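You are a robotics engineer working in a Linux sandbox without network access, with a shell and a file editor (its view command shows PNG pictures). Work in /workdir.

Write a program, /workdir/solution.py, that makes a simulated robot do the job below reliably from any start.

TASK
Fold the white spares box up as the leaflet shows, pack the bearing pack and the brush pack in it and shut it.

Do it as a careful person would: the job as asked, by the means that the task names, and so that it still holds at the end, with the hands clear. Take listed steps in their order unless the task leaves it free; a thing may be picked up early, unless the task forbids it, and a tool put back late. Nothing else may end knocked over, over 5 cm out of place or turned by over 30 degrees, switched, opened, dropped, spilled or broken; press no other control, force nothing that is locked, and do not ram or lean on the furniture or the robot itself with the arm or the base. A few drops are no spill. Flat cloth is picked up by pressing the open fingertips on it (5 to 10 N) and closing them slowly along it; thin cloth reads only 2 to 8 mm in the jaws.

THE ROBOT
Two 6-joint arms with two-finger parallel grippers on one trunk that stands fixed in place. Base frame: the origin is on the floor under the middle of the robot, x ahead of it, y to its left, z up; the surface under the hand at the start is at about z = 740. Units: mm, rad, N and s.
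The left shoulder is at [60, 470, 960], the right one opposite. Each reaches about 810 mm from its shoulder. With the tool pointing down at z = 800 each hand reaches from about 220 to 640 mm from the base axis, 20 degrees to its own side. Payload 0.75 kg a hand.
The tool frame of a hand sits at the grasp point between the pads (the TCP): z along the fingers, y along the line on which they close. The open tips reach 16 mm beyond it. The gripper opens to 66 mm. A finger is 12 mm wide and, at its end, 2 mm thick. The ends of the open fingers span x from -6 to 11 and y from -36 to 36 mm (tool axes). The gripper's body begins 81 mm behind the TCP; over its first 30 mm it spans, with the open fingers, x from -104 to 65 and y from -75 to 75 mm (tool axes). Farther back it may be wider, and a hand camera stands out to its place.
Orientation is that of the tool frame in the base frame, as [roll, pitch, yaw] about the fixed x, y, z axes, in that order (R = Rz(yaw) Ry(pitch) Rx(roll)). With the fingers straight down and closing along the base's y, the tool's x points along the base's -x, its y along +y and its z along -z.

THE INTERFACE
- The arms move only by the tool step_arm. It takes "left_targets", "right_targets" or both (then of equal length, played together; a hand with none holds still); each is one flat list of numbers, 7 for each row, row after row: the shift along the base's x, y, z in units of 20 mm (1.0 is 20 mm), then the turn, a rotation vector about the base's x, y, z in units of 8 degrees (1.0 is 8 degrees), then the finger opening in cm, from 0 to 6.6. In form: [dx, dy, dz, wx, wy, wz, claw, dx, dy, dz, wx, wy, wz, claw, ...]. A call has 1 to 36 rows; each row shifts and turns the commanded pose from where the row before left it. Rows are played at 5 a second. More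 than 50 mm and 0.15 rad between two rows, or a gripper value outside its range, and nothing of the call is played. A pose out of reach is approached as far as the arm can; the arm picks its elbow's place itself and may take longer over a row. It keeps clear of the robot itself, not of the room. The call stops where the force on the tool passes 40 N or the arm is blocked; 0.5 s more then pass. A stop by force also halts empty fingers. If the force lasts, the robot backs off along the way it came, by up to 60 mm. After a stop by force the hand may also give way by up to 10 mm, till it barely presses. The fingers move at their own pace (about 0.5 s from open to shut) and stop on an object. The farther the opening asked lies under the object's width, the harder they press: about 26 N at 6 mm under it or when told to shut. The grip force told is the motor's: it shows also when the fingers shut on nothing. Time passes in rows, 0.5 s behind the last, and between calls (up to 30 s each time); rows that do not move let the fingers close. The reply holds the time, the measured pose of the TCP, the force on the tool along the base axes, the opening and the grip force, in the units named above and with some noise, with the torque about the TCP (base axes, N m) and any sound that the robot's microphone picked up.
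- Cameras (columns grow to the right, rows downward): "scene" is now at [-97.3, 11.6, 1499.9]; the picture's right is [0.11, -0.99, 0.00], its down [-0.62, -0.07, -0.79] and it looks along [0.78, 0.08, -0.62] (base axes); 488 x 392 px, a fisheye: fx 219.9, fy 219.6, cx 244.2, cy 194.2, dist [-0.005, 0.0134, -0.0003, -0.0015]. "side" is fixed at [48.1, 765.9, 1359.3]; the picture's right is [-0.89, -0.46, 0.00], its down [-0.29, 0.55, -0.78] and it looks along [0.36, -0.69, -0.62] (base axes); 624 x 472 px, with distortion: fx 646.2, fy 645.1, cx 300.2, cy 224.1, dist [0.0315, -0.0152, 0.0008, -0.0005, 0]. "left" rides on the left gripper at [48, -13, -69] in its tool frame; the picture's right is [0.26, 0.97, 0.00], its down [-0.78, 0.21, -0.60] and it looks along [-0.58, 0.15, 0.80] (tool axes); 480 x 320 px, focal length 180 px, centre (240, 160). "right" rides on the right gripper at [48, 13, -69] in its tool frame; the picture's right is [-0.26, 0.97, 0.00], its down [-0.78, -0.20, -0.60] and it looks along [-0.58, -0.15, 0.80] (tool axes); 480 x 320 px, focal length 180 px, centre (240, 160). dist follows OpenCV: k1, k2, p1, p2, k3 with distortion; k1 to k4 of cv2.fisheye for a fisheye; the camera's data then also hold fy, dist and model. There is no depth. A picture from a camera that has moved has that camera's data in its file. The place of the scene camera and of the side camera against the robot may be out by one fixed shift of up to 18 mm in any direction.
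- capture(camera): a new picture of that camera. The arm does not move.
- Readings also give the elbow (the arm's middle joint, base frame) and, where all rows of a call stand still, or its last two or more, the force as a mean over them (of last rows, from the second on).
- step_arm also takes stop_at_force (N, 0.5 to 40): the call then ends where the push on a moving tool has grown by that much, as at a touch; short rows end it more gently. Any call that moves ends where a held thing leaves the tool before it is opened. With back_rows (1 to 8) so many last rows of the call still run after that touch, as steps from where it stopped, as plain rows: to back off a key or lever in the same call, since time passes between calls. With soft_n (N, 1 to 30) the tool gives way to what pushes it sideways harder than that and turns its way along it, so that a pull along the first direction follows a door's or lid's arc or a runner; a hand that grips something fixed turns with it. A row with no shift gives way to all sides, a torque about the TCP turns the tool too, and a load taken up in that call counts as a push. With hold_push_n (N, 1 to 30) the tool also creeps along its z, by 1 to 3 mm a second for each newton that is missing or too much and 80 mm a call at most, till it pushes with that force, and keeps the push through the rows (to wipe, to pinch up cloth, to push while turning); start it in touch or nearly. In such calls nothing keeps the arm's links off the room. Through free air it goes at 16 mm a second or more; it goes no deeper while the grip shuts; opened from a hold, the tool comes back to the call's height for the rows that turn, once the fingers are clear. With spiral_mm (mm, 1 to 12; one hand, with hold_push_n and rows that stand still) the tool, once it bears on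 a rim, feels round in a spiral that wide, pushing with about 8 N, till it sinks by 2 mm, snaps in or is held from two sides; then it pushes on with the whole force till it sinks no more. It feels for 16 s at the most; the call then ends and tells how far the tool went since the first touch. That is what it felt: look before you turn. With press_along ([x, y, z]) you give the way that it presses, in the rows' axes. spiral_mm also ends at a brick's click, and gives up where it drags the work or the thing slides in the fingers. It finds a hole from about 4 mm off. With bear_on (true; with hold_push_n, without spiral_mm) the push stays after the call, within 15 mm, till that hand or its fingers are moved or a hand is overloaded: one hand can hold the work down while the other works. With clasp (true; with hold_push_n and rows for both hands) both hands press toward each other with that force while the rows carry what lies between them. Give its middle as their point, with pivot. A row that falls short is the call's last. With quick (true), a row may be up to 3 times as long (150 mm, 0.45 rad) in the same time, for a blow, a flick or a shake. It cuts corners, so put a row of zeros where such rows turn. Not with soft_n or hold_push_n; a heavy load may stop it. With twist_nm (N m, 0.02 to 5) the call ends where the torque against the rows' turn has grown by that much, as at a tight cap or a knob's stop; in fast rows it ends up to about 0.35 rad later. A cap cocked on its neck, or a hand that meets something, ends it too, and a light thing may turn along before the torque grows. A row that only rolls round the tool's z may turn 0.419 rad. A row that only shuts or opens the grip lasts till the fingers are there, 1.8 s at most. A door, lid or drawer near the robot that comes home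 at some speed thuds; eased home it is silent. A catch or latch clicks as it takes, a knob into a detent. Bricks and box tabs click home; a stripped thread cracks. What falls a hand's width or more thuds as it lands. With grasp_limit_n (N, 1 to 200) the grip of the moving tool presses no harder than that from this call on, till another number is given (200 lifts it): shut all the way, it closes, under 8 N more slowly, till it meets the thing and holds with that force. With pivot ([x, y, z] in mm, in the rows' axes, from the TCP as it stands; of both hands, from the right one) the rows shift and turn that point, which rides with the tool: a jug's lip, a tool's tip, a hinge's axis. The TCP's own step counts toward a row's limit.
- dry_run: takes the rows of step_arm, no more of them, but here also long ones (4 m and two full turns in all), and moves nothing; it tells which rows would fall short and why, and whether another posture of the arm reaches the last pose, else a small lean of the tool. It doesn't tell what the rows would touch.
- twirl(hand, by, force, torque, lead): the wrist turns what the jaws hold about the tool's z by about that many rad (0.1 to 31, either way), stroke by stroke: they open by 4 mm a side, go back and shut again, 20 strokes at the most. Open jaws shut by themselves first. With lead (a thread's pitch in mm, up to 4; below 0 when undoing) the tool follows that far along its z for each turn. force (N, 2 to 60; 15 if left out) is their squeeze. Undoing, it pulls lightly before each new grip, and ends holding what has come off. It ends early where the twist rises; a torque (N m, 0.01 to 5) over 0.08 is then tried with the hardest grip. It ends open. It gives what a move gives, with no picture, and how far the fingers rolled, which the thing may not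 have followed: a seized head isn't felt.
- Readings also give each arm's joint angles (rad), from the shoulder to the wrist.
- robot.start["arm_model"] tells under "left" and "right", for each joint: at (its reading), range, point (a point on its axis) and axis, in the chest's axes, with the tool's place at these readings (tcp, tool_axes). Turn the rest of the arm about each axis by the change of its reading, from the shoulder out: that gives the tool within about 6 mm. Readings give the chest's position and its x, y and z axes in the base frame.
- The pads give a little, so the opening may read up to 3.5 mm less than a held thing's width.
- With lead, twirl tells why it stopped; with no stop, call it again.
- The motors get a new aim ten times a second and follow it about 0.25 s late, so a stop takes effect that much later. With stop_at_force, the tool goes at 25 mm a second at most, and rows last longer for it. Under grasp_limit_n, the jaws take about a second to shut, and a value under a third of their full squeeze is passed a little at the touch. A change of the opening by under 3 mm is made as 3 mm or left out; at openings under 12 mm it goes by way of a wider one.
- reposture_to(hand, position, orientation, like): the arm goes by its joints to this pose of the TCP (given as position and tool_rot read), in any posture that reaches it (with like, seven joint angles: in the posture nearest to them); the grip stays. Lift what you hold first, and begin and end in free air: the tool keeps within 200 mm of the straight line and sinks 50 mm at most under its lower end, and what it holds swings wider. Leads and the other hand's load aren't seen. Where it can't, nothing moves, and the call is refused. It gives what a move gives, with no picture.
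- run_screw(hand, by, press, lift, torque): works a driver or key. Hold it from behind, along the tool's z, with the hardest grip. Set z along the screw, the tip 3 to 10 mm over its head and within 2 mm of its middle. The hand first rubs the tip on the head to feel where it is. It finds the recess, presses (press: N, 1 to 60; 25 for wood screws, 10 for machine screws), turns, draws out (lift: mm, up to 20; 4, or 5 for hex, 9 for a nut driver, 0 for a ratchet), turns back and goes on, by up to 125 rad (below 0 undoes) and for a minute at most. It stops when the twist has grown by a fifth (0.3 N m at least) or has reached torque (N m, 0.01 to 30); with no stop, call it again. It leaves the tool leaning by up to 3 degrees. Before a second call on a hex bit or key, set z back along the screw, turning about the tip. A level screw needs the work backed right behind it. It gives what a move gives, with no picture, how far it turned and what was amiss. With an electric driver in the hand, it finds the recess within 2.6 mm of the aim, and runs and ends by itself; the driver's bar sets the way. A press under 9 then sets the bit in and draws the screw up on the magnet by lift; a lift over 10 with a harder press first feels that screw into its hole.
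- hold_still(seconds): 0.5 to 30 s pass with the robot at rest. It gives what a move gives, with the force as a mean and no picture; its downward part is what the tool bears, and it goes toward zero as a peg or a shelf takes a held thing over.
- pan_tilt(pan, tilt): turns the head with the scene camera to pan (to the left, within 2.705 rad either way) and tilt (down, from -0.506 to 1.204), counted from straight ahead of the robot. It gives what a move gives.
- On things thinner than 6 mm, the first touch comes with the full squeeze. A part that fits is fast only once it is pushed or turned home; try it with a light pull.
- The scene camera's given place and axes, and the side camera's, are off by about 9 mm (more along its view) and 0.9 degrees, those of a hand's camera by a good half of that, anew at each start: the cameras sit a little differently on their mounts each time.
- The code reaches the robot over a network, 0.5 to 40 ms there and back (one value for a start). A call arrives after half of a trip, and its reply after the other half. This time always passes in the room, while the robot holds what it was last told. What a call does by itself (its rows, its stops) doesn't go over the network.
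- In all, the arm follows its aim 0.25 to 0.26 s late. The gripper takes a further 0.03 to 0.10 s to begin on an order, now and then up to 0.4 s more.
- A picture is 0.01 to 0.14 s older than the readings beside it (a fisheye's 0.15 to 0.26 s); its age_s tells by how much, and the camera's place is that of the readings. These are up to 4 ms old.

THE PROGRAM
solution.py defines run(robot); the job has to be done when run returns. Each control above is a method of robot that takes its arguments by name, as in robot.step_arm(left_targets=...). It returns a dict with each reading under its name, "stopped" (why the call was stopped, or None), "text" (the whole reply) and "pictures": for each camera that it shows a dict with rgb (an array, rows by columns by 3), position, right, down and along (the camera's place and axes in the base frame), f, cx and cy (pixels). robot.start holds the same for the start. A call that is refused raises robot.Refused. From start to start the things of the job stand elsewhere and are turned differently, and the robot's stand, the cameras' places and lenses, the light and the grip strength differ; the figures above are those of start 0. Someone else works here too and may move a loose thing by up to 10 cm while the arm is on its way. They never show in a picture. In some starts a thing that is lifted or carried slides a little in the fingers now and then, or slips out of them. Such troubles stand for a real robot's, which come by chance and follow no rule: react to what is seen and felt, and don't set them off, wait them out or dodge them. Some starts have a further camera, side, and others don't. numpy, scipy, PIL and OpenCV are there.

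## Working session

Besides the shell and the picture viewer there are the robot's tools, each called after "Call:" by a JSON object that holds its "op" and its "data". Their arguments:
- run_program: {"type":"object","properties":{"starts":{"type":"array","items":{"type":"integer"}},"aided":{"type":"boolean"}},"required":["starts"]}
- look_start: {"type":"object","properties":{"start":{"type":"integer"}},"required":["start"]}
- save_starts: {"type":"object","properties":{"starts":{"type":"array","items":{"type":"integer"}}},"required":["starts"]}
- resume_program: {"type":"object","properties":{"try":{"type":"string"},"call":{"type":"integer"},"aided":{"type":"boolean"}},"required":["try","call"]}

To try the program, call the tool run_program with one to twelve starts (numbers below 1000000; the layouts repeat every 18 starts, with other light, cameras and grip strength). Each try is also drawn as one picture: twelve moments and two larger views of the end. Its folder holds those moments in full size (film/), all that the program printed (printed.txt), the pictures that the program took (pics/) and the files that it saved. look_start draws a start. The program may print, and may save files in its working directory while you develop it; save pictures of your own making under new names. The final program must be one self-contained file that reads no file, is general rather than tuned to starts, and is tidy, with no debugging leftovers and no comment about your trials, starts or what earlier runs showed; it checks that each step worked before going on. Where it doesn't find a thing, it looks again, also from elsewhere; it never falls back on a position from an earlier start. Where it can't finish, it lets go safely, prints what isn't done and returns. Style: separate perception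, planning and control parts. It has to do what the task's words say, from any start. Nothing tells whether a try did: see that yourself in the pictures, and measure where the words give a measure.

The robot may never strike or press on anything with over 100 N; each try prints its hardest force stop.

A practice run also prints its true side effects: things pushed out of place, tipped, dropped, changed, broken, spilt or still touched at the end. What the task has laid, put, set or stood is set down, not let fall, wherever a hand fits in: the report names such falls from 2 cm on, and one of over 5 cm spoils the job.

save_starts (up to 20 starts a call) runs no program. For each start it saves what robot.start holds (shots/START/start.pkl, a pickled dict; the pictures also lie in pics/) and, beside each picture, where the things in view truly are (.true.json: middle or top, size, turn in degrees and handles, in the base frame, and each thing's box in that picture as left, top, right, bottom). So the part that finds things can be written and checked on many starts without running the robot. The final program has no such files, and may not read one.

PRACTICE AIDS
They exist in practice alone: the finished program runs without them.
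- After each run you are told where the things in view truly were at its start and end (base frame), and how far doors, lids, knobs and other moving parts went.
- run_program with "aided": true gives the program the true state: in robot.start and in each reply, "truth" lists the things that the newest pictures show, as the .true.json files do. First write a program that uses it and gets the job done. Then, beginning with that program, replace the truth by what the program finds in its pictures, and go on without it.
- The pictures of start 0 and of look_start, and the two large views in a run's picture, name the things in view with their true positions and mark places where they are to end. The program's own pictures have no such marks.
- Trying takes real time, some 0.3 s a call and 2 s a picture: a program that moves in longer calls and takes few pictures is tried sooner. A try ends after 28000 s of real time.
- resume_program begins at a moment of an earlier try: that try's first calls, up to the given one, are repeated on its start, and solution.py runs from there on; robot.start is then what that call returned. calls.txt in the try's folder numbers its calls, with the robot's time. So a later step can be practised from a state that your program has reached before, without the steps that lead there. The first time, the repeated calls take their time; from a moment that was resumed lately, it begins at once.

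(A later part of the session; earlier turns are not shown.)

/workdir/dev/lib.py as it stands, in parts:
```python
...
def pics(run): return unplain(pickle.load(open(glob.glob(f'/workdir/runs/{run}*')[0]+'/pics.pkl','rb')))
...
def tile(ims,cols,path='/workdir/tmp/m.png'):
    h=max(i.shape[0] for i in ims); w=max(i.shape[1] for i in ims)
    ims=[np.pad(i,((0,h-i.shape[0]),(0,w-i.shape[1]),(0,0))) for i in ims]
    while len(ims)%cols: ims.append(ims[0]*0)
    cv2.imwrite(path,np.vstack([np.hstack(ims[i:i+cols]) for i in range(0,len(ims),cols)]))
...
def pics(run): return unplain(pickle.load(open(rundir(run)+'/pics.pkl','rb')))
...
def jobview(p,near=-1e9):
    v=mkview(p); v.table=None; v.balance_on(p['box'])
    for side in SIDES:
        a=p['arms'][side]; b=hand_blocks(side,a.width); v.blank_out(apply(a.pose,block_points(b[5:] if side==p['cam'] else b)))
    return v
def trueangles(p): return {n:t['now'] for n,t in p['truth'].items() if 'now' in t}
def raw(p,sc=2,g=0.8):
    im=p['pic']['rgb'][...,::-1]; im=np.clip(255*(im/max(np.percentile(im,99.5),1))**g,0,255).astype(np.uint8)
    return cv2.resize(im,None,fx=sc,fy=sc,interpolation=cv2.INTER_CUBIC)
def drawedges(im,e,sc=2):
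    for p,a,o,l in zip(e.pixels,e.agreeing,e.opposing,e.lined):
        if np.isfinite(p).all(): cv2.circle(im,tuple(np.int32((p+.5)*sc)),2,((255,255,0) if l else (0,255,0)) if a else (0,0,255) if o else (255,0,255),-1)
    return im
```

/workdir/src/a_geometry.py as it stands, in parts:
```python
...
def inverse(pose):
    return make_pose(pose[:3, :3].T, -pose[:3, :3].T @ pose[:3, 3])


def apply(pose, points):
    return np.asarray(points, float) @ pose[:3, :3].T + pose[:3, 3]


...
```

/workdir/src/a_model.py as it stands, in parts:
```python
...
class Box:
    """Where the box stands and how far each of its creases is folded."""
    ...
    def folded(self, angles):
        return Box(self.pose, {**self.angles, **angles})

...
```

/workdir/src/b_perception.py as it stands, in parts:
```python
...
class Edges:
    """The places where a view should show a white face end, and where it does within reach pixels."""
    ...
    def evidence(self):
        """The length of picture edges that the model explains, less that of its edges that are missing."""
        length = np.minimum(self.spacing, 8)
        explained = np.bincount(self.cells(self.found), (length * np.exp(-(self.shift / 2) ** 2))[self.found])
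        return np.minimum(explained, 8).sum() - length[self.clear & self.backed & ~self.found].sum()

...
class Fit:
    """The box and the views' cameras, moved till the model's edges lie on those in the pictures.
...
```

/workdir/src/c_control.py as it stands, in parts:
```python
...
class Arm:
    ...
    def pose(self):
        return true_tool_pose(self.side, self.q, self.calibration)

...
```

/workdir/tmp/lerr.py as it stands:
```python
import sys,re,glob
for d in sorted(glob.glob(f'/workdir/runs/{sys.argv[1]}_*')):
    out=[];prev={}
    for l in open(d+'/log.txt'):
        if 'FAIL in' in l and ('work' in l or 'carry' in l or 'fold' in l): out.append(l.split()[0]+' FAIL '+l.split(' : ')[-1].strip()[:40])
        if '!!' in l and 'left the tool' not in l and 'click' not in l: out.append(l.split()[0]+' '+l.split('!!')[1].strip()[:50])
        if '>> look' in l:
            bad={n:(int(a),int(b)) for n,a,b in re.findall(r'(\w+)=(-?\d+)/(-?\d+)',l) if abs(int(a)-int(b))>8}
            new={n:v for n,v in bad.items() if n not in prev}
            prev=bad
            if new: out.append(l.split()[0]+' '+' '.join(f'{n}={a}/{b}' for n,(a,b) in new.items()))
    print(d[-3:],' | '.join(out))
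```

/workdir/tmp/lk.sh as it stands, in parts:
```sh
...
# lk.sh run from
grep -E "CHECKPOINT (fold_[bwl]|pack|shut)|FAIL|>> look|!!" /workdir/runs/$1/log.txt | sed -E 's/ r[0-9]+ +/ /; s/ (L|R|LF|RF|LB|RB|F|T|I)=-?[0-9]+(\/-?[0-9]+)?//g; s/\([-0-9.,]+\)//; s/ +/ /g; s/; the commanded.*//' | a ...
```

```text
truly, at the end (base frame, mm): white spares box middle [390.0, -23.0, 741.0], turned 1.0 degrees; bearing pack middle [391.0, -45.0, 751.0], turned 1.0 degrees; white spares box inside top [390.0, -22.0, 743.0], turned 1.0 degrees; brush pack middle [387.0, 14.0, 751.0], turned 1.0 degrees; white spares box wall top middle [391.0, -102.0, 797.0], turned to 90.0 degrees (shut 90.0, open 0.0); white spares box left front ear middle [339.0, -103.0, 769.0], turned to 89.6 degrees (shut 90.0, open 0.0); white spares box front wall middle [391.0, -105.0, 769.0], turned to 89.5 degrees (shut 90.0, open 0.0); white spares box inner wall middle [391.0, -98.0, 769.0], turned to 89.2 degrees (shut 90.0, open 0.0); white spares box lid flap middle [391.0, -94.0, 767.0], turned to 85.3 degrees (shut 90.0, open 0.0); white spares box right front ear middle [444.0, -101.0, 769.0], turned to 89.6 degrees (shut 90.0, open 0.0); white spares box left back ear middle [337.0, 54.0, 769.0], turned to 89.6 degrees (shut 90.0, open 0.0); white spares box back wall middle [389.0, 59.0, 769.0], turned to 87.8 degrees (shut 90.0, open 0.0); white spares box right back ear middle [441.0, 56.0, 769.0], turned to 89.6 degrees (shut 90.0, open 0.0); white spares box left side middle [308.0, -25.0, 769.0], turned to 89.7 degrees (shut 90.0, open 0.0); white spares box left lid wing middle [313.0, -20.0, 772.0], turned to 90.0 degrees (shut 90.0, open 0.0); white spares box lid middle [390.0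, -16.0, 793.0], turned to 94.4 degrees (shut 90.0, open 0.0)
truly, parts that move: white spares box inner wall turns from 90 (shut) to 0 (open) degrees: -0 at the start, -0.1 to 129.2 on the way, 89.2 at the end; white spares box wall top turns from 90 (shut) to 0 (open) degrees: -0 at the start, -0.1 to 92 on the way, 90 at the end; white spares box right front ear turns from 90 (shut) to 0 (open) degrees: -0 at the start, -14.6 to 149.2 on the way, 89.6 at the end; white spares box left side turns from 90 (shut) to 0 (open) degrees: -0 at the start, -0 to 142.4 on the way, 89.7 at the end; white spares box front wall turns from 90 (shut) to 0 (open) degrees: -0 at the start, -0.2 to 90.5 on the way, 89.5 at the end; white spares box left front ear turns from 90 (shut) to 0 (open) degrees: -0 at the start, -17.1 to 149.7 on the way, 89.6 at the end; white spares box left back ear turns from 90 (shut) to 0 (open) degrees: 0 at the start, -17 to 152.4 on the way, 89.6 at the end; white spares box back wall turns from 90 (shut) to 0 (open) degrees: -0 at the start, -1.7 to 90.5 on the way, 87.8 at the end
The box is folded, packed and shut.

start 196: the program ran to its end; ended at 1336 s after 624 calls; force stops 0; side effects: none; picture: runs/071_start196/film.png
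truly, at the start (base frame, mm): white spares box middle [426.0, 77.0, 741.0], turned 8.0 degrees; bearing pack middle [291.0, -228.0, 748.0], turned -30.0 degrees; white spares box inside top [426.0, 79.0, 743.0], turned 8.0 degrees; brush pack middle [411.0, -244.0, 748.0], turned -20.0 degrees; white spares box left side middle [318.0, 61.0, 741.0], turned to -0.0 degrees (shut 90.0, open 0.0); white spares box left back ear middle [302.0, 168.0, 741.0], turned to 0.0 degrees (shut 90.0, open 0.0); white spares box back wall middle [410.0, 185.0, 741.0], turned to -0.0 degrees (shut 90.0, open 0.0); white spares box left front ear middle [334.0, -45.0, 741.0], turned to -0.0 degrees (shut 90.0, open 0.0); white spares box front wall middle [442.0, -31.0, 741.0], turned to -0.0 degrees (shut 90.0, open 0.0); white spares box left lid wing middle [297.0, 277.0, 741.0], turned to 0.0 degrees (shut 90.0, open 0.0); white spares box wall top middle [446.0, -62.0, 741.0], turned to -0.0 degrees (shut 90.0, open 0.0); white spares box right side middle [534.0, 93.0, 741.0], turned to -0.0 degrees (shut 90.0, open 0.0); white spares box lid middle [395.0, 288.0, 741.0], turned to 0.0 degrees (shut 90.0, open 0.0); white spares box right back ear middle [518.0, 199.0, 741.0], turned to 0.0 degrees (shut 90.0, open 0.0); white spares box inner wall middle [451.0, -92.0, 741.0], turned to -0.0 degrees (shut 90.0, open 0.0); white spares box right front ear middle [549.0, -13.0, 741.0], turned to -0.0 degrees (shut 90.0, open 0.0)
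truly, at the end (base frame, mm): white spares box middle [387.0, -33.0, 741.0], turned 0.0 degrees; bearing pack middle [391.0, -54.0, 751.0], turned 1.0 degrees; white spares box inside top [387.0, -32.0, 743.0], turned 0.0 degrees; brush pack middle [385.0, 2.0, 751.0], turned 0.0 degrees; white spares box wall top middle [386.0, -112.0, 797.0], turned to 89.4 degrees (shut 90.0, open 0.0); white spares box left front ear middle [334.0, -112.0, 769.0], turned to 89.6 degrees (shut 90.0, open 0.0); white spares box front wall middle [386.0, -115.0, 769.0], turned to 89.5 degrees (shut 90.0, open 0.0); white spares box inner wall middle [386.0, -108.0, 769.0], turned to 89.9 degrees (shut 90.0, open 0.0); white spares box lid flap middle [386.0, -103.0, 768.0], turned to 85.7 degrees (shut 90.0, open 0.0); white spares box right front ear middle [439.0, -112.0, 769.0], turned to 89.6 degrees (shut 90.0, open 0.0); white spares box left back ear middle [335.0, 45.0, 769.0], turned to 90.0 degrees (shut 90.0, open 0.0); white spares box back wall middle [387.0, 49.0, 769.0], turned to 87.9 degrees (shut 90.0, open 0.0); white spares box left side middle [305.0, -33.0, 769.0], turned to 89.7 degrees (shut 90.0, open 0.0); white spares box left lid wing middle [310.0, -29.0, 772.0], turned to 89.8 degrees (shut 90.0, open 0.0); white spares box lid middle [387.0, -26.0, 794.0], turned to 94.1 degrees (shut 90.0, open 0.0); white spares box right back ear middle [439.0, 45.0, 769.0], turned to 89.7 degrees (shut 90.0, open 0.0)
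truly, parts that move: white spares box left side turns from 90 (shut) to 0 (open) degrees: -0 at the start, -0 to 142.2 on the way, 89.7 at the end; white spares box left back ear turns from 90 (shut) to 0 (open) degrees: 0 at the start, -16.5 to 152.9 on the way, 90 at the end; white spares box back wall turns from 90 (shut) to 0 (open) degrees: -0 at the start, -1.8 to 90.5 on the way, 87.9 at the end; white spares box left front ear turns from 90 (shut) to 0 (open) degrees: -0 at the start, -16.6 to 149.7 on the way, 89.6 at the end; white spares box front wall turns from 90 (shut) to 0 (open) degrees: -0 at the start, -0.2 to 90.5 on the way, 89.5 at the end; white spares box left lid wing turns from 90 (shut) to 0 (open) degrees: 0 at the start, -0.2 to 153.3 on the way, 89.8 at the end; white spares box wall top turns from 90 (shut) to 0 (open) degrees: -0 at the start, -0 to 91.2 on the way, 89.4 at the end; white spares box right side turns from 90 (shut) to 0 (open) degrees: -0 at the start, -0 to 143 on the way, 89.7 at the end
The box is folded, packed and shut.

start 197: the program ran to its end; ended at 1339 s after 652 calls; force stops 0; side effects: none; picture: runs/071_start197/film.png
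truly, at the start (base frame, mm): white spares box middle [420.0, 94.0, 741.0], turned -4.0 degrees; bearing pack middle [381.0, -154.0, 748.0], turned -23.0 degrees; white spares box inside top [420.0, 96.0, 743.0], turned -4.0 degrees; brush pack middle [567.0, -208.0, 748.0], turned -25.0 degrees; white spares box back wall middle [427.0, 203.0, 741.0], turned to -0.0 degrees (shut 90.0, open 0.0); white spares box inner wall middle [409.0, -76.0, 741.0], turned to -0.0 degrees (shut 90.0, open 0.0); white spares box left back ear middle [318.0, 208.0, 741.0], turned to 0.0 degrees (shut 90.0, open 0.0); white spares box left side middle [311.0, 101.0, 741.0], turned to -0.0 degrees (shut 90.0, open 0.0); white spares box wall top middle [411.0, -46.0, 741.0], turned to -0.0 degrees (shut 90.0, open 0.0); white spares box front wall middle [413.0, -15.0, 741.0], turned to -0.0 degrees (shut 90.0, open 0.0); white spares box lid middle [433.0, 307.0, 741.0], turned to 0.0 degrees (shut 90.0, open 0.0); white spares box left lid wing middle [335.0, 316.0, 741.0], turned to 0.0 degrees (shut 90.0, open 0.0); white spares box right back ear middle [535.0, 195.0, 741.0], turned to 0.0 degrees (shut 90.0, open 0.0); white spares box left front ear middle [305.0, -6.0, 741.0], turned to -0.0 degrees (shut 90.0, open 0.0); white spares box right side middle [529.0, 88.0, 741.0], turned to -0.0 degrees (shut 90.0, open 0.0); white spares box right front ear middle [522.0, -20.0, 741.0], turned to -0.0 degrees (shut 90.0, open 0.0)
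truly, at the end (base frame, mm): white spares box middle [382.0, -18.0, 741.0], turned 0.0 degrees; bearing pack middle [382.0, -43.0, 751.0], turned 2.0 degrees; white spares box inside top [382.0, -17.0, 743.0], turned 0.0 degrees; brush pack middle [376.0, 18.0, 751.0], turned 0.0 degrees; white spares box wall top middle [382.0, -97.0, 797.0], turned to 88.7 degrees (shut 90.0, open 0.0); white spares box left front ear middle [329.0, -97.0, 769.0], turned to 89.6 degrees (shut 90.0, open 0.0); white spares box front wall middle [382.0, -100.0, 769.0], turned to 89.5 degrees (shut 90.0, open 0.0); white spares box inner wall middle [382.0, -93.0, 770.0], turned to 90.6 degrees (shut 90.0, open 0.0); white spares box lid flap middle [382.0, -89.0, 768.0], turned to 85.6 degrees (shut 90.0, open 0.0); white spares box right front ear middle [434.0, -97.0, 769.0], turned to 89.6 degrees (shut 90.0, open 0.0); white spares box left back ear middle [330.0, 60.0, 769.0], turned to 89.5 degrees (shut 90.0, open 0.0); white spares box back wall middle [383.0, 64.0, 769.0], turned to 87.8 degrees (shut 90.0, open 0.0); white spares box right back ear middle [435.0, 60.0, 769.0], turned to 89.5 degrees (shut 90.0, open 0.0); white spares box left side middle [301.0, -18.0, 769.0], turned to 89.6 degrees (shut 90.0, open 0.0); white spares box lid middle [382.0, -11.0, 794.0], turned to 94.2 degrees (shut 90.0, open 0.0); white spares box left lid wing middle [306.0, -13.0, 772.0], turned to 91.2 degrees (shut 90.0, open 0.0)
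truly, parts that move: white spares box back wall turns from 90 (shut) to 0 (open) degrees: -0 at the start, -2.2 to 90.5 on the way, 87.8 at the end; white spares box inner wall turns from 90 (shut) to 0 (open) degrees: -0 at the start, -0 to 125.2 on the way, 90.6 at the end; white spares box left back ear turns from 90 (shut) to 0 (open) degrees: 0 at the start, -18.2 to 153.9 on the way, 89.5 at the end; white spares box left side turns from 90 (shut) to 0 (open) degrees: -0 at the start, -0 to 142.8 on the way, 89.6 at the end; white spares box wall top turns from 90 (shut) to 0 (open) degrees: -0 at the start, -0 to 90.6 on the way, 88.7 at the end; white spares box front wall turns from 90 (shut) to 0 (open) degrees: -0 at the start, -0.1 to 90.5 on the way, 89.5 at the end; white spares box lid turns from 90 (shut) to 0 (open) degrees: 0 at the start, -1 to 94.2 on the way, 94.2 at the end; white spares box left lid wing turns from 90 (shut) to 0 (open) degrees: 0 at the start, 0 to 153.9 on the way, 91.2 at the end
Not done: shutting the box, drawing the hands back (the right lid wing sticks out).

start 198: the program ran to its end; ended at 1396 s after 641 calls; force stops 0; side effects: none; picture: runs/071_start198/film.png
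truly, at the start (base frame, mm): white spares box middle [426.0, 119.0, 741.0], turned -10.0 degrees; bearing pack middle [370.0, -135.0, 748.0], turned -9.0 degrees; white spares box inside top [427.0, 121.0, 743.0], turned -10.0 degrees; brush pack middle [488.0, -161.0, 748.0], turned -16.0 degrees; white spares box inner wall middle [396.0, -49.0, 741.0], turned to -0.0 degrees (shut 90.0, open 0.0); white spares box left side middle [319.0, 138.0, 741.0], turned to -0.0 degrees (shut 90.0, open 0.0); white spares box wall top middle [402.0, -19.0, 741.0], turned to -0.0 degrees (shut 90.0, open 0.0); white spares box front wall middle [407.0, 11.0, 741.0], turned to -0.0 degrees (shut 90.0, open 0.0); white spares box left back ear middle [338.0, 244.0, 741.0], turned to 0.0 degrees (shut 90.0, open 0.0); white spares box left front ear middle [300.0, 32.0, 741.0], turned to -0.0 degrees (shut 90.0, open 0.0); white spares box back wall middle [445.0, 227.0, 741.0], turned to -0.0 degrees (shut 90.0, open 0.0); white spares box right front ear middle [515.0, -6.0, 741.0], turned to -0.0 degrees (shut 90.0, open 0.0); white spares box right side middle [534.0, 100.0, 741.0], turned to -0.0 degrees (shut 90.0, open 0.0); white spares box left lid wing middle [367.0, 349.0, 741.0], turned to 0.0 degrees (shut 90.0, open 0.0); white spares box lid middle [463.0, 329.0, 741.0], turned to 0.0 degrees (shut 90.0, open 0.0); white spares box right back ear middle [552.0, 206.0, 741.0], turned to 0.0 degrees (shut 90.0, open 0.0)
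truly, at the end (base frame, mm): white spares box middle [385.0, -29.0, 741.0], turned 1.0 degrees; bearing pack middle [387.0, -50.0, 751.0], turned 2.0 degrees; white spares box inside top [385.0, -27.0, 743.0], turned 1.0 degrees; brush pack middle [381.0, 5.0, 751.0], turned 2.0 degrees; white spares box wall top middle [387.0, -107.0, 797.0], turned to 86.0 degrees (shut 90.0, open 0.0); white spares box left front ear middle [335.0, -108.0, 769.0], turned to 89.6 degrees (shut 90.0, open 0.0); white spares box front wall middle [387.0, -111.0, 769.0], turned to 89.5 degrees (shut 90.0, open 0.0); white spares box inner wall middle [387.0, -103.0, 770.0], turned to 93.2 degrees (shut 90.0, open 0.0); white spares box lid flap middle [387.0, -99.0, 768.0], turned to 85.5 degrees (shut 90.0, open 0.0); white spares box right front ear middle [439.0, -106.0, 769.0], turned to 89.6 degrees (shut 90.0, open 0.0); white spares box left back ear middle [331.0, 49.0, 769.0], turned to 89.5 degrees (shut 90.0, open 0.0); white spares box back wall middle [384.0, 54.0, 769.0], turned to 87.8 degrees (shut 90.0, open 0.0); white spares box left side middle [304.0, -30.0, 769.0], turned to 89.7 degrees (shut 90.0, open 0.0); white spares box left lid wing middle [309.0, -26.0, 772.0], turned to 92.1 degrees (shut 90.0, open 0.0); white spares box lid middle [385.0, -22.0, 794.0], turned to 94.3 degrees (shut 90.0, open 0.0); white spares box right back ear middle [436.0, 51.0, 769.0], turned to 89.6 degrees (shut 90.0, open 0.0)
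truly, parts that move: white spares box inner wall turns from 90 (shut) to 0 (open) degrees: -0 at the start, -0 to 125.4 on the way, 93.2 at the end; white spares box left side turns from 90 (shut) to 0 (open) degrees: -0 at the start, -0 to 141.9 on the way, 89.7 at the end; white spares box wall top turns from 90 (shut) to 0 (open) degrees: -0 at the start, -0 to 87.5 on the way, 86 at the end; white spares box front wall turns from 90 (shut) to 0 (open) degrees: -0 at the start, -0.1 to 90.5 on the way, 89.5 at the end; white spares box left back ear turns from 90 (shut) to 0 (open) degrees: 0 at the start, -15 to 153 on the way, 89.5 at the end; white spares box left front ear turns from 90 (shut) to 0 (open) degrees: -0 at the start, -15 to 149.7 on the way, 89.6 at the end; white spares box back wall turns from 90 (shut) to 0 (open) degrees: -0 at the start, -2.1 to 90.5 on the way, 87.8 at the end; white spares box right front ear turns from 90 (shut) to 0 (open) degrees: -0 at the start, -12 to 148.7 on the way, 89.6 at the end
The box is folded, packed and shut.

start 199: the program ran to its end; ended at 1333 s after 668 calls; force stops 0; side effects: none; picture: runs/071_start199/film.png
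truly, at the start (base frame, mm): white spares box middle [449.0, 91.0, 741.0], turned 5.0 degrees; bearing pack middle [483.0, -184.0, 748.0], turned 4.0 degrees; white spares box inside top [449.0, 93.0, 743.0], turned 5.0 degrees; brush pack middle [596.0, -152.0, 748.0], turned -7.0 degrees; white spares box left side middle [340.0, 83.0, 741.0], turned to -0.0 degrees (shut 90.0, open 0.0); white spares box left back ear middle [332.0, 190.0, 741.0], turned to 0.0 degrees (shut 90.0, open 0.0); white spares box left front ear middle [349.0, -25.0, 741.0], turned to -0.0 degrees (shut 90.0, open 0.0); white spares box back wall middle [440.0, 200.0, 741.0], turned to -0.0 degrees (shut 90.0, open 0.0); white spares box front wall middle [457.0, -18.0, 741.0], turned to -0.0 degrees (shut 90.0, open 0.0); white spares box left lid wing middle [334.0, 299.0, 741.0], turned to 0.0 degrees (shut 90.0, open 0.0); white spares box wall top middle [460.0, -48.0, 741.0], turned to -0.0 degrees (shut 90.0, open 0.0); white spares box lid middle [432.0, 304.0, 741.0], turned to 0.0 degrees (shut 90.0, open 0.0); white spares box right side middle [558.0, 100.0, 741.0], turned to -0.0 degrees (shut 90.0, open 0.0); white spares box inner wall middle [462.0, -79.0, 741.0], turned to -0.0 degrees (shut 90.0, open 0.0); white spares box right back ear middle [549.0, 207.0, 741.0], turned to 0.0 degrees (shut 90.0, open 0.0); white spares box right front ear middle [566.0, -7.0, 741.0], turned to -0.0 degrees (shut 90.0, open 0.0)
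truly, at the end (base frame, mm): white spares box middle [412.0, -47.0, 741.0], turned 0.0 degrees; bearing pack middle [410.0, -69.0, 751.0], turned 2.0 degrees; white spares box inside top [412.0, -45.0, 743.0], turned 0.0 degrees; brush pack middle [409.0, -11.0, 751.0], turned 1.0 degrees; white spares box wall top middle [412.0, -125.0, 797.0], turned to 89.1 degrees (shut 90.0, open 0.0); white spares box left front ear middle [360.0, -125.0, 769.0], turned to 89.6 degrees (shut 90.0, open 0.0); white spares box front wall middle [412.0, -128.0, 769.0], turned to 89.5 degrees (shut 90.0, open 0.0); white spares box inner wall middle [412.0, -121.0, 769.0], turned to 90.1 degrees (shut 90.0, open 0.0); white spares box lid flap middle [412.0, -117.0, 768.0], turned to 85.5 degrees (shut 90.0, open 0.0); white spares box right front ear middle [464.0, -125.0, 769.0], turned to 89.6 degrees (shut 90.0, open 0.0); white spares box left side middle [330.0, -47.0, 769.0], turned to 89.7 degrees (shut 90.0, open 0.0); white spares box left lid wing middle [336.0, -42.0, 772.0], turned to 93.0 degrees (shut 90.0, open 0.0); white spares box lid middle [412.0, -40.0, 794.0], turned to 94.3 degrees (shut 90.0, open 0.0); white spares box left back ear middle [360.0, 32.0, 769.0], turned to 89.5 degrees (shut 90.0, open 0.0); white spares box back wall middle [412.0, 36.0, 769.0], turned to 87.8 degrees (shut 90.0, open 0.0)
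truly, parts that move: white spares box left side turns from 90 (shut) to 0 (open) degrees: -0 at the start, -0 to 142.5 on the way, 89.7 at the end; white spares box left back ear turns from 90 (shut) to 0 (open) degrees: 0 at the start, -16.8 to 150.5 on the way, 89.5 at the end; white spares box left front ear turns from 90 (shut) to 0 (open) degrees: -0 at the start, -16.8 to 149.6 on the way, 89.6 at the end; white spares box back wall turns from 90 (shut) to 0 (open) degrees: -0 at the start, -2 to 90.5 on the way, 87.8 at the end; white spares box front wall turns from 90 (shut) to 0 (open) degrees: -0 at the start, -0.1 to 90.5 on the way, 89.5 at the end; white spares box left lid wing turns from 90 (shut) to 0 (open) degrees: 0 at the start, 0 to 157 on the way, 93 at the end; white spares box wall top turns from 90 (shut) to 0 (open) degrees: -0 at the start, -0.1 to 91.2 on the way, 89.1 at the end; white spares box lid turns from 90 (shut) to 0 (open) degrees: 0 at the start, -3.8 to 94.3 on the way, 94.3 at the end
The box is folded, packed and shut.

start 200: the program ran to its end; ended at 1409 s after 658 calls; force stops 0; side effects: none; picture: runs/071_start200/film.png
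truly, at the start (base frame, mm): white spares box middle [396.0, 147.0, 741.0], turned 33.0 degrees; bearing pack middle [292.0, -163.0, 748.0], turned -12.0 degrees; white spares box inside top [395.0, 148.0, 743.0], turned 33.0 degrees; brush pack middle [473.0, -205.0, 748.0], turned 43.0 degrees; white spares box left front ear middle [363.0, -3.0, 741.0], turned to -0.0 degrees (shut 90.0, open 0.0); white spares box left side middle [304.0, 88.0, 741.0], turned to -0.0 degrees (shut 90.0, open 0.0); white spares box inner wall middle [489.0, 4.0, 741.0], turned to -0.0 degrees (shut 90.0, open 0.0); white spares box left back ear middle [246.0, 178.0, 741.0], turned to 0.0 degrees (shut 90.0, open 0.0); white spares box wall top middle [472.0, 30.0, 741.0], turned to -0.0 degrees (shut 90.0, open 0.0); white spares box front wall middle [455.0, 55.0, 741.0], turned to -0.0 degrees (shut 90.0, open 0.0); white spares box back wall middle [336.0, 239.0, 741.0], turned to -0.0 degrees (shut 90.0, open 0.0); white spares box right side middle [487.0, 207.0, 741.0], turned to -0.0 degrees (shut 90.0, open 0.0); white spares box right front ear middle [546.0, 116.0, 741.0], turned to -0.0 degrees (shut 90.0, open 0.0); white spares box right back ear middle [428.0, 297.0, 741.0], turned to 0.0 degrees (shut 90.0, open 0.0); white spares box left lid wing middle [195.0, 275.0, 741.0], turned to 0.0 degrees (shut 90.0, open 0.0); white spares box lid middle [279.0, 326.0, 741.0], turned to -0.0 degrees (shut 90.0, open 0.0)
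truly, at the end (base frame, mm): white spares box middle [389.0, -13.0, 741.0], turned 1.0 degrees; bearing pack middle [392.0, -34.0, 751.0], turned 1.0 degrees; white spares box inside top [389.0, -11.0, 743.0], turned 1.0 degrees; brush pack middle [386.0, 28.0, 751.0], turned 1.0 degrees; white spares box wall top middle [390.0, -92.0, 796.0], turned to 91.7 degrees (shut 90.0, open 0.0); white spares box left front ear middle [338.0, -92.0, 769.0], turned to 89.6 degrees (shut 90.0, open 0.0); white spares box front wall middle [390.0, -95.0, 769.0], turned to 89.5 degrees (shut 90.0, open 0.0); white spares box inner wall middle [390.0, -88.0, 769.0], turned to 87.6 degrees (shut 90.0, open 0.0); white spares box lid flap middle [390.0, -83.0, 768.0], turned to 85.7 degrees (shut 90.0, open 0.0); white spares box right front ear middle [443.0, -91.0, 769.0], turned to 89.6 degrees (shut 90.0, open 0.0); white spares box left back ear middle [336.0, 65.0, 769.0], turned to 89.5 degrees (shut 90.0, open 0.0); white spares box back wall middle [388.0, 70.0, 769.0], turned to 87.8 degrees (shut 90.0, open 0.0); white spares box right back ear middle [440.0, 66.0, 769.0], turned to 89.5 degrees (shut 90.0, open 0.0); white spares box left side middle [308.0, -14.0, 769.0], turned to 89.6 degrees (shut 90.0, open 0.0)
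truly, parts that move: white spares box left front ear turns from 90 (shut) to 0 (open) degrees: -0 at the start, -12 to 150.2 on the way, 89.6 at the end; white spares box left side turns from 90 (shut) to 0 (open) degrees: -0 at the start, -0 to 140.5 on the way, 89.6 at the end; white spares box inner wall turns from 90 (shut) to 0 (open) degrees: -0 at the start, -0 to 129.3 on the way, 87.6 at the end; white spares box left back ear turns from 90 (shut) to 0 (open) degrees: 0 at the start, -12 to 150.7 on the way, 89.5 at the end; white spares box wall top turns from 90 (shut) to 0 (open) degrees: -0 at the start, -0.1 to 93.9 on the way, 91.7 at the end; white spares box front wall turns from 90 (shut) to 0 (open) degrees: -0 at the start, -0.2 to 90.5 on the way, 89.5 at the end; white spares box back wall turns from 90 (shut) to 0 (open) degrees: -0 at the start, -1.6 to 90.5 on the way, 87.8 at the end; white spares box right side turns from 90 (shut) to 0 (open) degrees: -0 at the start, -0 to 141.2 on the way, 89.6 at the end
The box is folded, packed and shut.

start 201: the program ran to its end; ended at 1288 s after 635 calls; force stops 0; side effects: none; picture: runs/071_start201/film.png
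truly, at the start (base frame, mm): white spares box middle [428.0, 100.0, 741.0], turned -8.0 degrees; bearing pack middle [387.0, -228.0, 748.0], turned 28.0 degrees; white spares box inside top [428.0, 102.0, 743.0], turned -8.0 degrees; brush pack middle [562.0, -166.0, 748.0], turned -1.0 degrees; white spares box inner wall middle [405.0, -69.0, 741.0], turned to -0.0 degrees (shut 90.0, open 0.0); white spares box wall top middle [409.0, -39.0, 741.0], turned to -0.0 degrees (shut 90.0, open 0.0); white spares box left side middle [320.0, 115.0, 741.0], turned to -0.0 degrees (shut 90.0, open 0.0); white spares box front wall middle [413.0, -8.0, 741.0], turned to -0.0 degrees (shut 90.0, open 0.0); white spares box left back ear middle [334.0, 222.0, 741.0], turned to 0.0 degrees (shut 90.0, open 0.0); white spares box left front ear middle [305.0, 9.0, 741.0], turned to -0.0 degrees (shut 90.0, open 0.0); white spares box back wall middle [443.0, 209.0, 741.0], turned to -0.0 degrees (shut 90.0, open 0.0); white spares box right front ear middle [521.0, -21.0, 741.0], turned to -0.0 degrees (shut 90.0, open 0.0); white spares box left lid wing middle [360.0, 328.0, 741.0], turned to 0.0 degrees (shut 90.0, open 0.0); white spares box right side middle [536.0, 85.0, 741.0], turned to -0.0 degrees (shut 90.0, open 0.0); white spares box lid middle [457.0, 312.0, 741.0], turned to 0.0 degrees (shut 90.0, open 0.0); white spares box right back ear middle [550.0, 192.0, 741.0], turned to 0.0 degrees (shut 90.0, open 0.0)
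truly, at the end (base frame, mm): white spares box middle [381.0, -22.0, 741.0], turned -1.0 degrees; bearing pack middle [381.0, -45.0, 751.0], turned -1.0 degrees; brush pack middle [379.0, 14.0, 751.0], turned 0.0 degrees; white spares box wall top middle [380.0, -101.0, 797.0], turned to 83.9 degrees (shut 90.0, open 0.0); white spares box left front ear middle [328.0, -100.0, 769.0], turned to 89.6 degrees (shut 90.0, open 0.0); white spares box front wall middle [380.0, -104.0, 769.0], turned to 89.5 degrees (shut 90.0, open 0.0); white spares box inner wall middle [380.0, -97.0, 770.0], turned to 95.3 degrees (shut 90.0, open 0.0); white spares box lid flap middle [380.0, -92.0, 769.0], turned to 85.9 degrees (shut 90.0, open 0.0); white spares box right front ear middle [432.0, -101.0, 769.0], turned to 89.6 degrees (shut 90.0, open 0.0); white spares box left back ear middle [330.0, 57.0, 769.0], turned to 89.6 degrees (shut 90.0, open 0.0); white spares box back wall middle [382.0, 61.0, 769.0], turned to 87.8 degrees (shut 90.0, open 0.0); white spares box right back ear middle [434.0, 56.0, 769.0], turned to 89.5 degrees (shut 90.0, open 0.0); white spares box left side middle [299.0, -21.0, 769.0], turned to 89.6 degrees (shut 90.0, open 0.0); white spares box left lid wing middle [305.0, -17.0, 773.0], turned to 91.9 degrees (shut 90.0, open 0.0); white spares box lid middle [381.0, -15.0, 794.0], turned to 93.9 degrees (shut 90.0, open 0.0)
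truly, parts that move: white spares box inner wall turns from 90 (shut) to 0 (open) degrees: -0 at the start, -0 to 124.6 on the way, 95.3 at the end; white spares box wall top turns from 90 (shut) to 0 (open) degrees: -0 at the start, -0 to 84.7 on the way, 83.9 at the end; white spares box left side turns from 90 (shut) to 0 (open) degrees: -0 at the start, -0 to 139.6 on the way, 89.6 at the end; white spares box front wall turns from 90 (shut) to 0 (open) degrees: -0 at the start, -0.2 to 90.5 on the way, 89.5 at the end; white spares box left back ear turns from 90 (shut) to 0 (open) degrees: 0 at the start, -9.8 to 152.7 on the way, 89.6 at the end; white spares box left front ear turns from 90 (shut) to 0 (open) degrees: -0 at the start, -9.9 to 148.9 on the way, 89.6 at the end; white spares box back wall turns from 90 (shut) to 0 (open) degrees: -0 at the start, -1.9 to 90.5 on the way, 87.8 at the end; white spares box right front ear turns from 90 (shut) to 0 (open) degrees: -0 at the start, -13.2 to 149.6 on the way, 89.6 at the end
The box is folded, packed and shut.
```

```bash
cd /workdir && python tmp/lerr.py 071; awk '/CHECKPOINT shut/{f=1} f' runs/071_start197/log.txt | tail -42 | sed -E 's/ r[0-9]+ +/ /; s/ (L|R|LF|RF|LB|RB|F|T|I)=-?[0-9]+(\/-?[0-9]+)?//g; s/ +/ /g' | cut -c1-150
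```

```text
167 #656 LW=83/92
180 #119 L=97/83 | #644 LB=79/90
192 #639 B=78/88 | #644 LW=81/92 | #650 B=79/88
193 #624 LB=81/90
194 #58 FAIL a move was stopped | #386 T=0/39 I=110/74 | #694 LB=79/90 | #699 LW=83/92
195 #649 LB=80/90
196 #41 FAIL the right hand met something | #242 RF=97/88 | #618 B=76/88 D=103/94
197 #642 B=79/88 LW=82/91 | #648 RW=45/94
198 #634 B=77/88
199 #655 LB=81/90
200 #43 FAIL the right hand doesn't hold what it shou | #102 FAIL a move was stopped | #648 B=79/88 | #652 D=106/94
201 #629 B=76/88 LW=82/92
#622 t1260 TOUCH l tip[ 0.4 -27.2 122.5] lag[ 0.4 -0.7 3.3] F[-4. 6. 1.] w0.0 | B=90 D=60 LW=92 K=67 RW=94 
#624 t1266 free r tip[ -0.5 -130.3 130.2] lag[-0.5 -0.3 0.2] F[ 3. 1. -3.] w0.0 | 
#625 t1267 free r tip[ 2.1 -91.8 125. ] lag[2.1 0.5 0.3] F[-2. -0. 3.] w0.0 | 
#626 t1269 TOUCH r tip[ -0.1 -66.3 91.3] lag[-0.1 -1.1 -1.4] F[-4. -4. 3.] w0.0 | B=85 D=68 LW=92 K=95 RW=94 
#627 t1270 TOUCH l tip[ 0.1 -33.6 111.7] lag[ 0.1 -1.4 3.6] F[-3. 6. 2.] w0.0 r tip[ 1.2 -58.5 76.9] lag[ 1.2 -0.5 -1.1] F[-3. -5. 2.] w0.0 | B=86 D=7
#628 t1271 TOUCH l tip[ 0.7 -36.9 102.4] lag[ 0.7 -0.8 3.9] F[-4. 6. 2.] w0.0 r tip[ 0.7 -56.1 66.6] lag[ 0.7 -1.1 -1.4] F[-3. -5. 2.] w0.0 | B=86 D=7
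#629 t1272 TOUCH l tip[ 1.5 -38.8 97.8] lag[ 1.5 -0.7 5.2] F[-4. 6. 3.] w0.0 r tip[ 1.1 -52.3 64.8] lag[ 1.1 -2.3 -2.2] F[-3. -4. 1.] w0.0 | B=86 D=79
#630 t1273 TOUCH l tip[ 1.2 -41.6 87. ] lag[ 1.2 -0.8 4.5] F[-4. 5. 2.] w0.0 r tip[ -1.2 -59.9 64.1] lag[-1.2 -1.9 -1.9] F[ 3. 2. -5.] w0.0 | B=87 D=8
#631 t1274 free r tip[ -0.9 -128.9 100.3] lag[-0.9 1.1 0.3] F[ 4. 2. -4.] w0.0 | 
#632 t1277 free r tip[ -81.8 -367. 245.4] lag[-0.7 1.1 2.2] F[-0. 1. -3.] w0.0 | 
#633 t1279 TOUCH l tip[ -0.3 -44.2 60.1] lag[-0.3 -0.7 -0.5] F[-3. 5. 4.] w0.0 | B=88 D=94 LW=91 K=86 RW=94 
#635 t1289 free l tip[ -0.4 -46.3 154. ] lag[-0.4 -2.9 2.3] F[-1. 0. -3.] w0.0 | 
#636 t1296 free l tip[-73.3 107.7 227.2] lag[-1.4 1.2 0.5] F[ 3. -4. 0.] w65.6 | 
#637 t1296 fit 95 28
#637 t1296 fit 88 27
#637 t1296 >> look cpu6.0 (381.1,-23.1,740.8,0.1) err [-1.2 -4.7 0.8 0.5] B=81/88 D=99/94 K=88/86 LW=91/91 RW=94/94
#638 t1305 free l tip[-77.3 77.1 158.3] lag[-1.1 0.7 -3.6] F[-0. -1. 2.] w65.6 | 
#639 t1305 fit 104 33
#639 t1305 fit 120 17
#640 t1309 free l tip[-84.2 422.1 245.5] lag[ 0.9 -1.3 2.3] F[ 4. -1. 0.] w65.6 | 
#641 t1312 free r tip[-113.8 -122.6 204.8] lag[ 1.1 -2.9 -7. ] F[0. 1. 2.] w66.0 | 
#642 t1312 fit 207 36
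#642 t1312 fit 220 34
#642 t1312 >> look cpu2.5 (383.8,-19.4,740.8,-0.4) err [ 1.4 -1. 0.8 -0.1] B=79/88 D=101/94 K=88/86 LW=82/91 RW=94/94
#643 t1316 free r tip[ -79.8 -379.3 246.1] lag[1.2 1.8 2.9] F[ 2. 0. -2.] w66.0 | 
#644 t1318 free l tip[-25.5 72.9 161.7] lag[ 0.3 1.2 -0.3] F[-3. 3. 2.] w65.6 | 
#645 t1318 fit 54 23
#645 t1318 fit 53 26
#645 t1318 fit 52 26
#646 t1322 free l tip[-86.4 428.3 245. ] lag[-1. -1. 1.8] F[ 4. -1. 1.] w65.6 | 
#647 t1328 free r tip[ -55. -121.7 206.7] lag[-2. -1.4 -6.2] F[ 1. -0. 2.] w66.0 | 
#648 t1328 fit 141 56
#648 t1328 fit 152 48
#648 t1328 fit 174 38
#648 t1328 >> look cpu3.9 (385.8,-27.9,740.8,-0.4) err [ 3.4 -9.6 0.8 -0.1] B=81/88 D=101/94 K=88/86 LW=83/91 RW=45/94
#648 t1328 FAIL in shut : the right lid wing sticks out
#648 t1328 -- let_go 
#649 t1332 TOUCH l tip[-92.2 427.9 244.1] lag[-3.3 0.6 0.9] F[ 3. -1. 2.] w65.6 r tip[ -55.8 -123.6 205.9] lag[-2.9 -1.6 -7. ] F[-2. -3. -1.] w66.0 | 
#650 t1333 TOUCH r tip[ -55.6 -123.4 206.1] lag[-2.7 -1.4 -6.8] F[-2. -3. -1.] w66.0 | B=88 D=94 LW=91 K=86 RW=94 
#651 t1334 free r tip[ -73.9 -147.4 300.9] lag[ 0.3 -0.4 -0.6] F[ 1. 0. -3.] w66.0 | 
#652 t1339 free r tip[ -83.7 -371.9 243.3] lag[-0.7 0.8 0.1] F[4. 2. 0.] w66.0 | 
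#652 t1339 >> end (385.8,-27.9,740.8,-0.4) err [ 3.4 -9.6 0.8 -0.1] B=81/88 D=101/94 K=88/86 LW=83/91 RW=45/94
```

View /workdir/runs/071_start197/film.png

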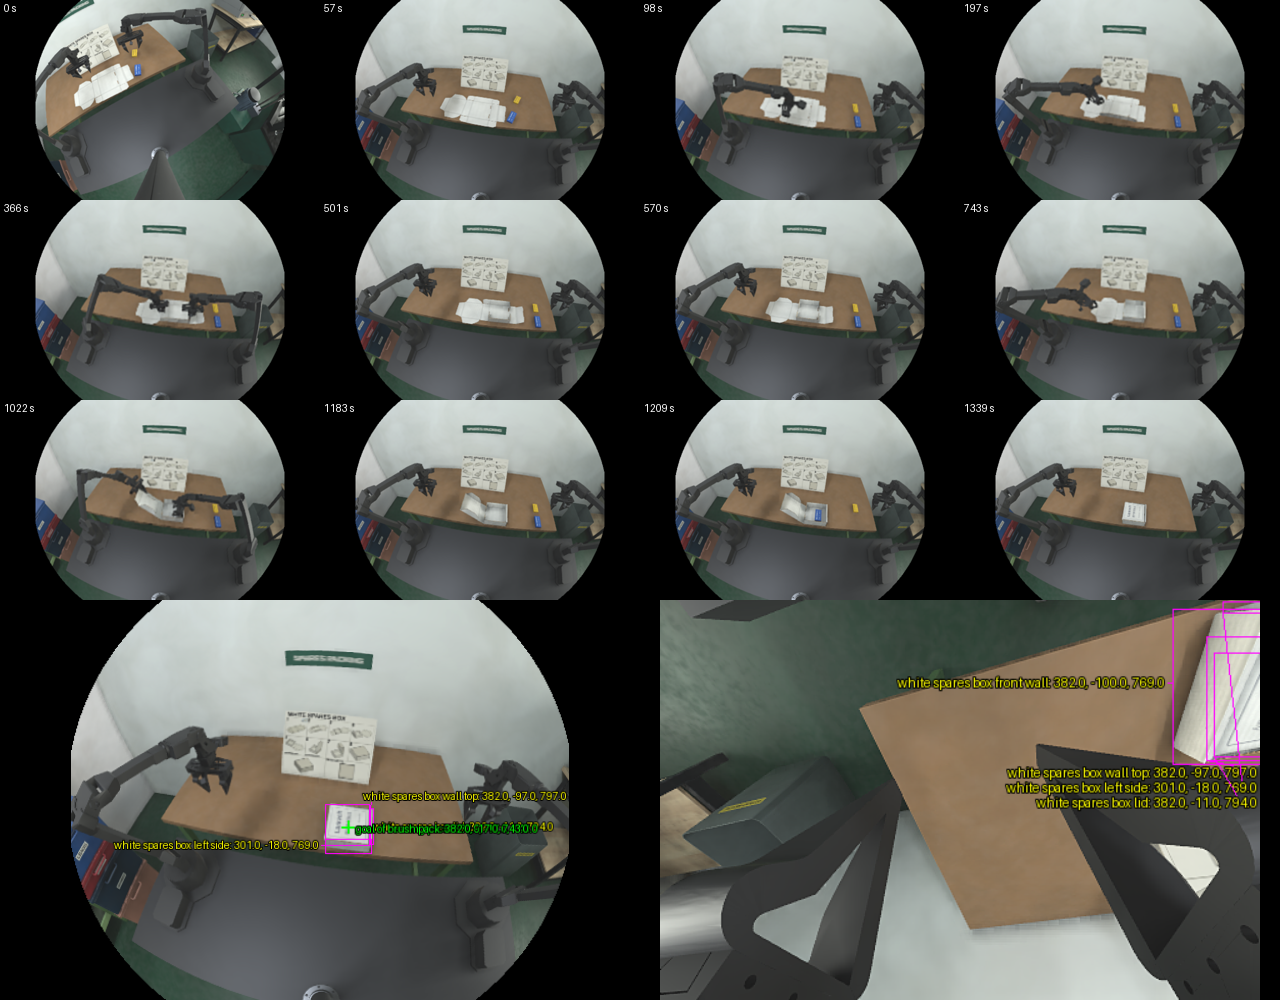

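```bash
cd /workdir && grep ">> look" runs/069_start167/log.txt | sed -E 's/ (L|R|LF|RF|LB|RB|F|T|I)=-?[0-9]+(\/-?[0-9]+)?//g' | cut -c1-160; echo; sed -n '/#9[0-9] /,/#150 /p' runs/071_start180/log.txt | grep -E "look|fit|CHECK|FAIL" | cut -c1-170 | head -40;  grep ">> look" runs/071_start180/log.txt | grep -o "^#[0-9]*\| L=[-0-9/]*" | paste -sd' '
```

```text
#604 t1284 r89   >> look  cpu21.8 (388.2,-36.1,739.9,-0.5) err [-3.2  0.3 -0.1 -0.1] B=43/47 D=32/29 K=68/68 LW=103/45 RW=91/92
#609 t1316 r125   >> look  cpu11.3 (389.3,-36.7,739.9,-0.3) err [-2.1 -0.3 -0.1  0.1] B=44/47 D=31/29 K=67/68 LW=102/45 RW=92/92
#634 t1384 r213   >> look  cpu3.3 (387.4,-38.6,739.9,0.0) err [-4.4 -1.2 -0.1  0.6] B=85/90 D=98/87 K=88/93 LW=102/-14 RW=92/92
#638 t1400 r227   >> look  cpu0.8 (389.5,-37.8,739.9,-0.3) err [-2.1 -0.5 -0.1  0.1] B=88/90 D=90/87 K=88/93 LW=-14/-14 RW=92/92

#94 t136 r117       fit 130 9
#94 t136 r117       fit 133 8
#94 t136 r117   >> look  cpu0.1 (432.2,160.1,743.4,-10.3) err [-5.4 -1.3  3.4 -0.1] L=26/26
#97 t142 r121       fit 47 4
#103 t149 r128       fit 40 30
#116 t181 r160       fit 212 25
#116 t181 r161       fit 193 5
#116 t181 r161       fit 194 5
#119 t188 r165       fit 352 30
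#119 t188 r166       fit 346 29
#119 t188 r166       fit 347 30
#119 t188 r166   >> look  cpu1.8 (432.6,161.1,743.4,-10.6) err [-6.4 -1.3  3.4 -0.2] L=97/83 LF=-3/-1 LB=-3/-1
#120 t190 r167 CHECKPOINT fold_side right side call 120
#121 t191 r168 CHECKPOINT clear_packs  call 121
#126 t200 r178       fit 66 4
#133 t210 r189       fit 140 8
#133 t210 r189       fit 151 14
#133 t210 r189   >> look  cpu0.2 (401.0,84.7,743.4,0.3) err [-6.8 -1.1  3.4  0.3] L=98/83 LF=-2/-1 LB=-3/-1
#135 t213 r191       fit 44 40
#148 t238 r218       fit 87 5
#148 t238 r218       fit 86 5
#148 t238 r218   >> look  cpu0.3 (399.6,83.3,743.4,0.8) err [-5.2 -2.7  3.4  0.1] L=98/82 LF=-2/-1 LB=-3/-1 R=27/26
#150 t242 r221       fit 44 3
#80  L=27/27 #94  L=26/26 #119  L=97/83 #133  L=98/83 #148  L=98/82 #169  L=98/82 #184  L=98/83 #198  L=98/83 #221  L=98/83 #248  L=83/83 #270  L=83/83 #285  L=83/83 #309  L=83/83 #325  L=83/83 #378  L=90/89 #394  L=90/89 #428  L=90/89 #453  L=90/89 #475  L=90/89 #500  L=90/89 #524  L=90/89 #550  L=90/89 #566  L=90/89 #582  L=90/89 #606  L=90/89 #639  L=90/90 #644  L=90/90 #649  L=90/90
```

```bash
cd /workdir && for s in 194:58 196:41 200:43 200:102; do echo "== $s"; grep -B7 -m1 "^#${s#*:} .*FAIL" runs/071_start${s%:*}/log.txt | cut -c1-200; done
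```

```text
== 194:58
#52 t77 r64      free  r tip[  35.5 -297.7  138.2] lag[ 2.5  1.4 -0.8] F[-6. -5. -1.] w65.4 |  
#54 t78 r65      free  r tip[  31.  -296.9   38.4] lag[-0.4  0.7  2.5] F[1. 0. 2.] w65.4 |  
#55 t80 r66      free  r tip[  29.9 -297.5    6. ] lag[-1.4  0.2  0.1] F[1. 2. 1.] w65.4 |  
#56 t81 r67      TOUCH  r tip[  29.5 -297.9    5.7] lag[-1.8 -0.3 -0.2] F[-3. -4.  4.] w40.8 |  
#57 t82 r68      free  r tip[  32.1 -297.3   34.4] lag[ 0.7  0.3 -1.5] F[ 0.  1. -3.] w40.8 |  
#58 t85 r69    !! stopped in row 8 (right hand): the held thing left the tool; the commanded pose is now the measured one
#58 t85 r69      free  r tip[  35.  -438.2   36.1] lag[0. 0. 0.] F[-3. -1. -0.] w0.0 |  STOPPED
#58 t85 r69   FAIL in carry_pack brush pack 30.0 : a move was stopped
== 196:41
#35 t58 r47 CHECKPOINT clear_packs  call 35
#36 t58 r48   >> locate_pack bearing pack cpu0.0 -> (291.6,-226.2,740.0,-29.7) (426.0,80.8,739.2,8.7) err [ 0.1  3.7 -0.8  0.3] 
#37 t58 r49   >> locate_pack brush pack cpu0.0 -> (414.8,-243.9,740.0,-21.6) (426.0,80.8,739.2,8.7) err [ 0.1  3.7 -0.8  0.3] 
#37 t58 r49 -- carry_pack bearing pack 30.0
#38 t61 r50      free  r tip[-178.2 -283.5  138.2] lag[ 1.  -0.3 -2.6] F[-5. -2. -0.] w65.9 |  
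#40 t62 r52      free  r tip[-181.2 -279.9   38.9] lag[-2.2  0.5  1.1] F[1. 1. 3.] w65.9 |  
#41 t63 r53      free  r tip[-177.1 -277.    16.4] lag[1.9 3.4 8.6] F[-5. -4. 24.] w64.7 |  
#41 t63 r53   FAIL in carry_pack bearing pack 30.0 : the right hand met something
== 200:43
#37 t58 r47   >> locate_pack bearing pack cpu0.0 -> (289.0,-166.8,740.0,-12.1) (394.5,144.7,739.0,32.6) err [-1.1 -2.2 -1.  -0.3] 
#38 t58 r47   >> locate_pack brush pack cpu0.0 -> (471.8,-209.1,740.0,43.2) (394.5,144.7,739.0,32.6) err [-1.1 -2.2 -1.  -0.3] 
#38 t58 r47 -- carry_pack bearing pack 30.0
#39 t60 r48      free  r tip[-256.5 -206.3  138. ] lag[-0.  -0.5 -2.9] F[-4. -1.  0.] w65.9 |  
#41 t61 r50      free  r tip[-258.4 -202.6   37.7] lag[-2.  -0.  -0.2] F[2. 0. 2.] w65.9 |  
#42 t63 r51      free  r tip[-257.4 -202.2    8.3] lag[-0.9  0.4  0.4] F[1. 0. 1.] w65.9 |  
#43 t64 r52      TOUCH  r tip[-257.2 -201.2    7.7] lag[-0.7  1.4 -0.2] F[1. 2. 2.] w0.0 |  
#43 t64 r52   FAIL in carry_pack bearing pack 30.0 : the right hand doesn't hold what it should
== 200:102
#97 t131 r111      free  l tip[-108.5   58.5   10.3] lag[-0.5  0.5  0.4] F[ 0. -2.  2.] w65.9 |  
#98 t133 r111      TOUCH  l tip[-108.8   58.4    5.4] lag[-0.8  0.4  2.5] F[ 0.  7. 20.] w65.8 |  
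#99 t134 r112      TOUCH  l tip[-108.9   58.3    5.3] lag[-0.9  0.3  2.4] F[ 1.  6. 28.] w65.4 |  
#100 t135 r113      TOUCH  l tip[-111.1   58.     5. ] lag[-5.1 -0.   2. ] F[-3. 11. 20.] w53.8 |  
#101 t137 r116      TOUCH  l tip[-110.3   57.1    6.7] lag[-4.4 -0.9  1.6] F[-3. -3.  8.] w53.1 | L=4 
#102 t139 r118    !! stopped in row 8 (left hand): the held thing left the tool; the commanded pose is now the measured one
#102 t139 r118      TOUCH  l tip[-104.5   56.    21.2] lag[0. 0. 0.] F[1. 0. 7.] w52.5 | L=34 STOPPED
#102 t139 r118   FAIL in work  : a move was stopped
```

```bash
cd /workdir && cat > tmp/t36.py <<'E'
import sys; sys.path.insert(0,'/workdir/dev')
from lib import *
ims=[]
for run,n,name in (('071_start180',116,'left side'),('071_start180',119,'left side')):
    P=pics(run); p=[p for p in P if p['n']<=n and p['cam']!='scene'][-1]
    v=jobview(p); A={**p['box'].angles,**trueangles(p)}
    f=Fit([v],Box(p['box'].pose,A),12,{'left side':1},0.4); b=f.box
    print(run,p['n'],p['cam'],'eye',apply(inverse(b.pose),v.pose[:3,3]).round(),'true',round(A[name]),' '.join('%d:%.0f'%(a,Edges(v,b.folded({name:a}),3).evidence()) for a in range(60,116,3)), 'T:%.0f'%Edges(v,b,3).evidence(), f.agreeing,f.opposing)
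    print('  ears -7:',' '.join('%d:%.0f'%(a,Edges(v,b.folded({name:a,'left front ear':-7,'left back ear':-7}),3).evidence()) for a in range(60,116,3)))
    ims.append(drawedges(raw(p),Edges(v,b,3))[:400])
    ims.append(drawedges(raw(p),Edges(v,b.folded({name:97}),3))[:400])
tile(ims,2)
E
python tmp/t36.py
```

```text
071_start180 116 left eye [-246.  104.  238.] true 83 60:523 63:448 66:442 69:441 72:536 75:595 78:713 81:819 84:836 87:810 90:808 93:802 96:835 99:871 102:917 105:915 108:920 111:912 114:909 T:831 219 21
  ears -7: 60:454 63:464 66:449 69:437 72:497 75:556 78:607 81:699 84:714 87:758 90:751 93:766 96:776 99:845 102:905 105:923 108:942 111:941 114:948
071_start180 119 right eye [-148. -181.  251.] true 83 60:284 63:272 66:266 69:386 72:573 75:595 78:553 81:436 84:485 87:353 90:347 93:433 96:457 99:499 102:537 105:560 108:576 111:583 114:592 T:490 123 12
  ears -7: 60:302 63:290 66:299 69:397 72:483 75:523 78:532 81:405 84:415 87:411 90:340 93:354 96:399 99:445 102:483 105:525 108:547 111:574 114:604
```

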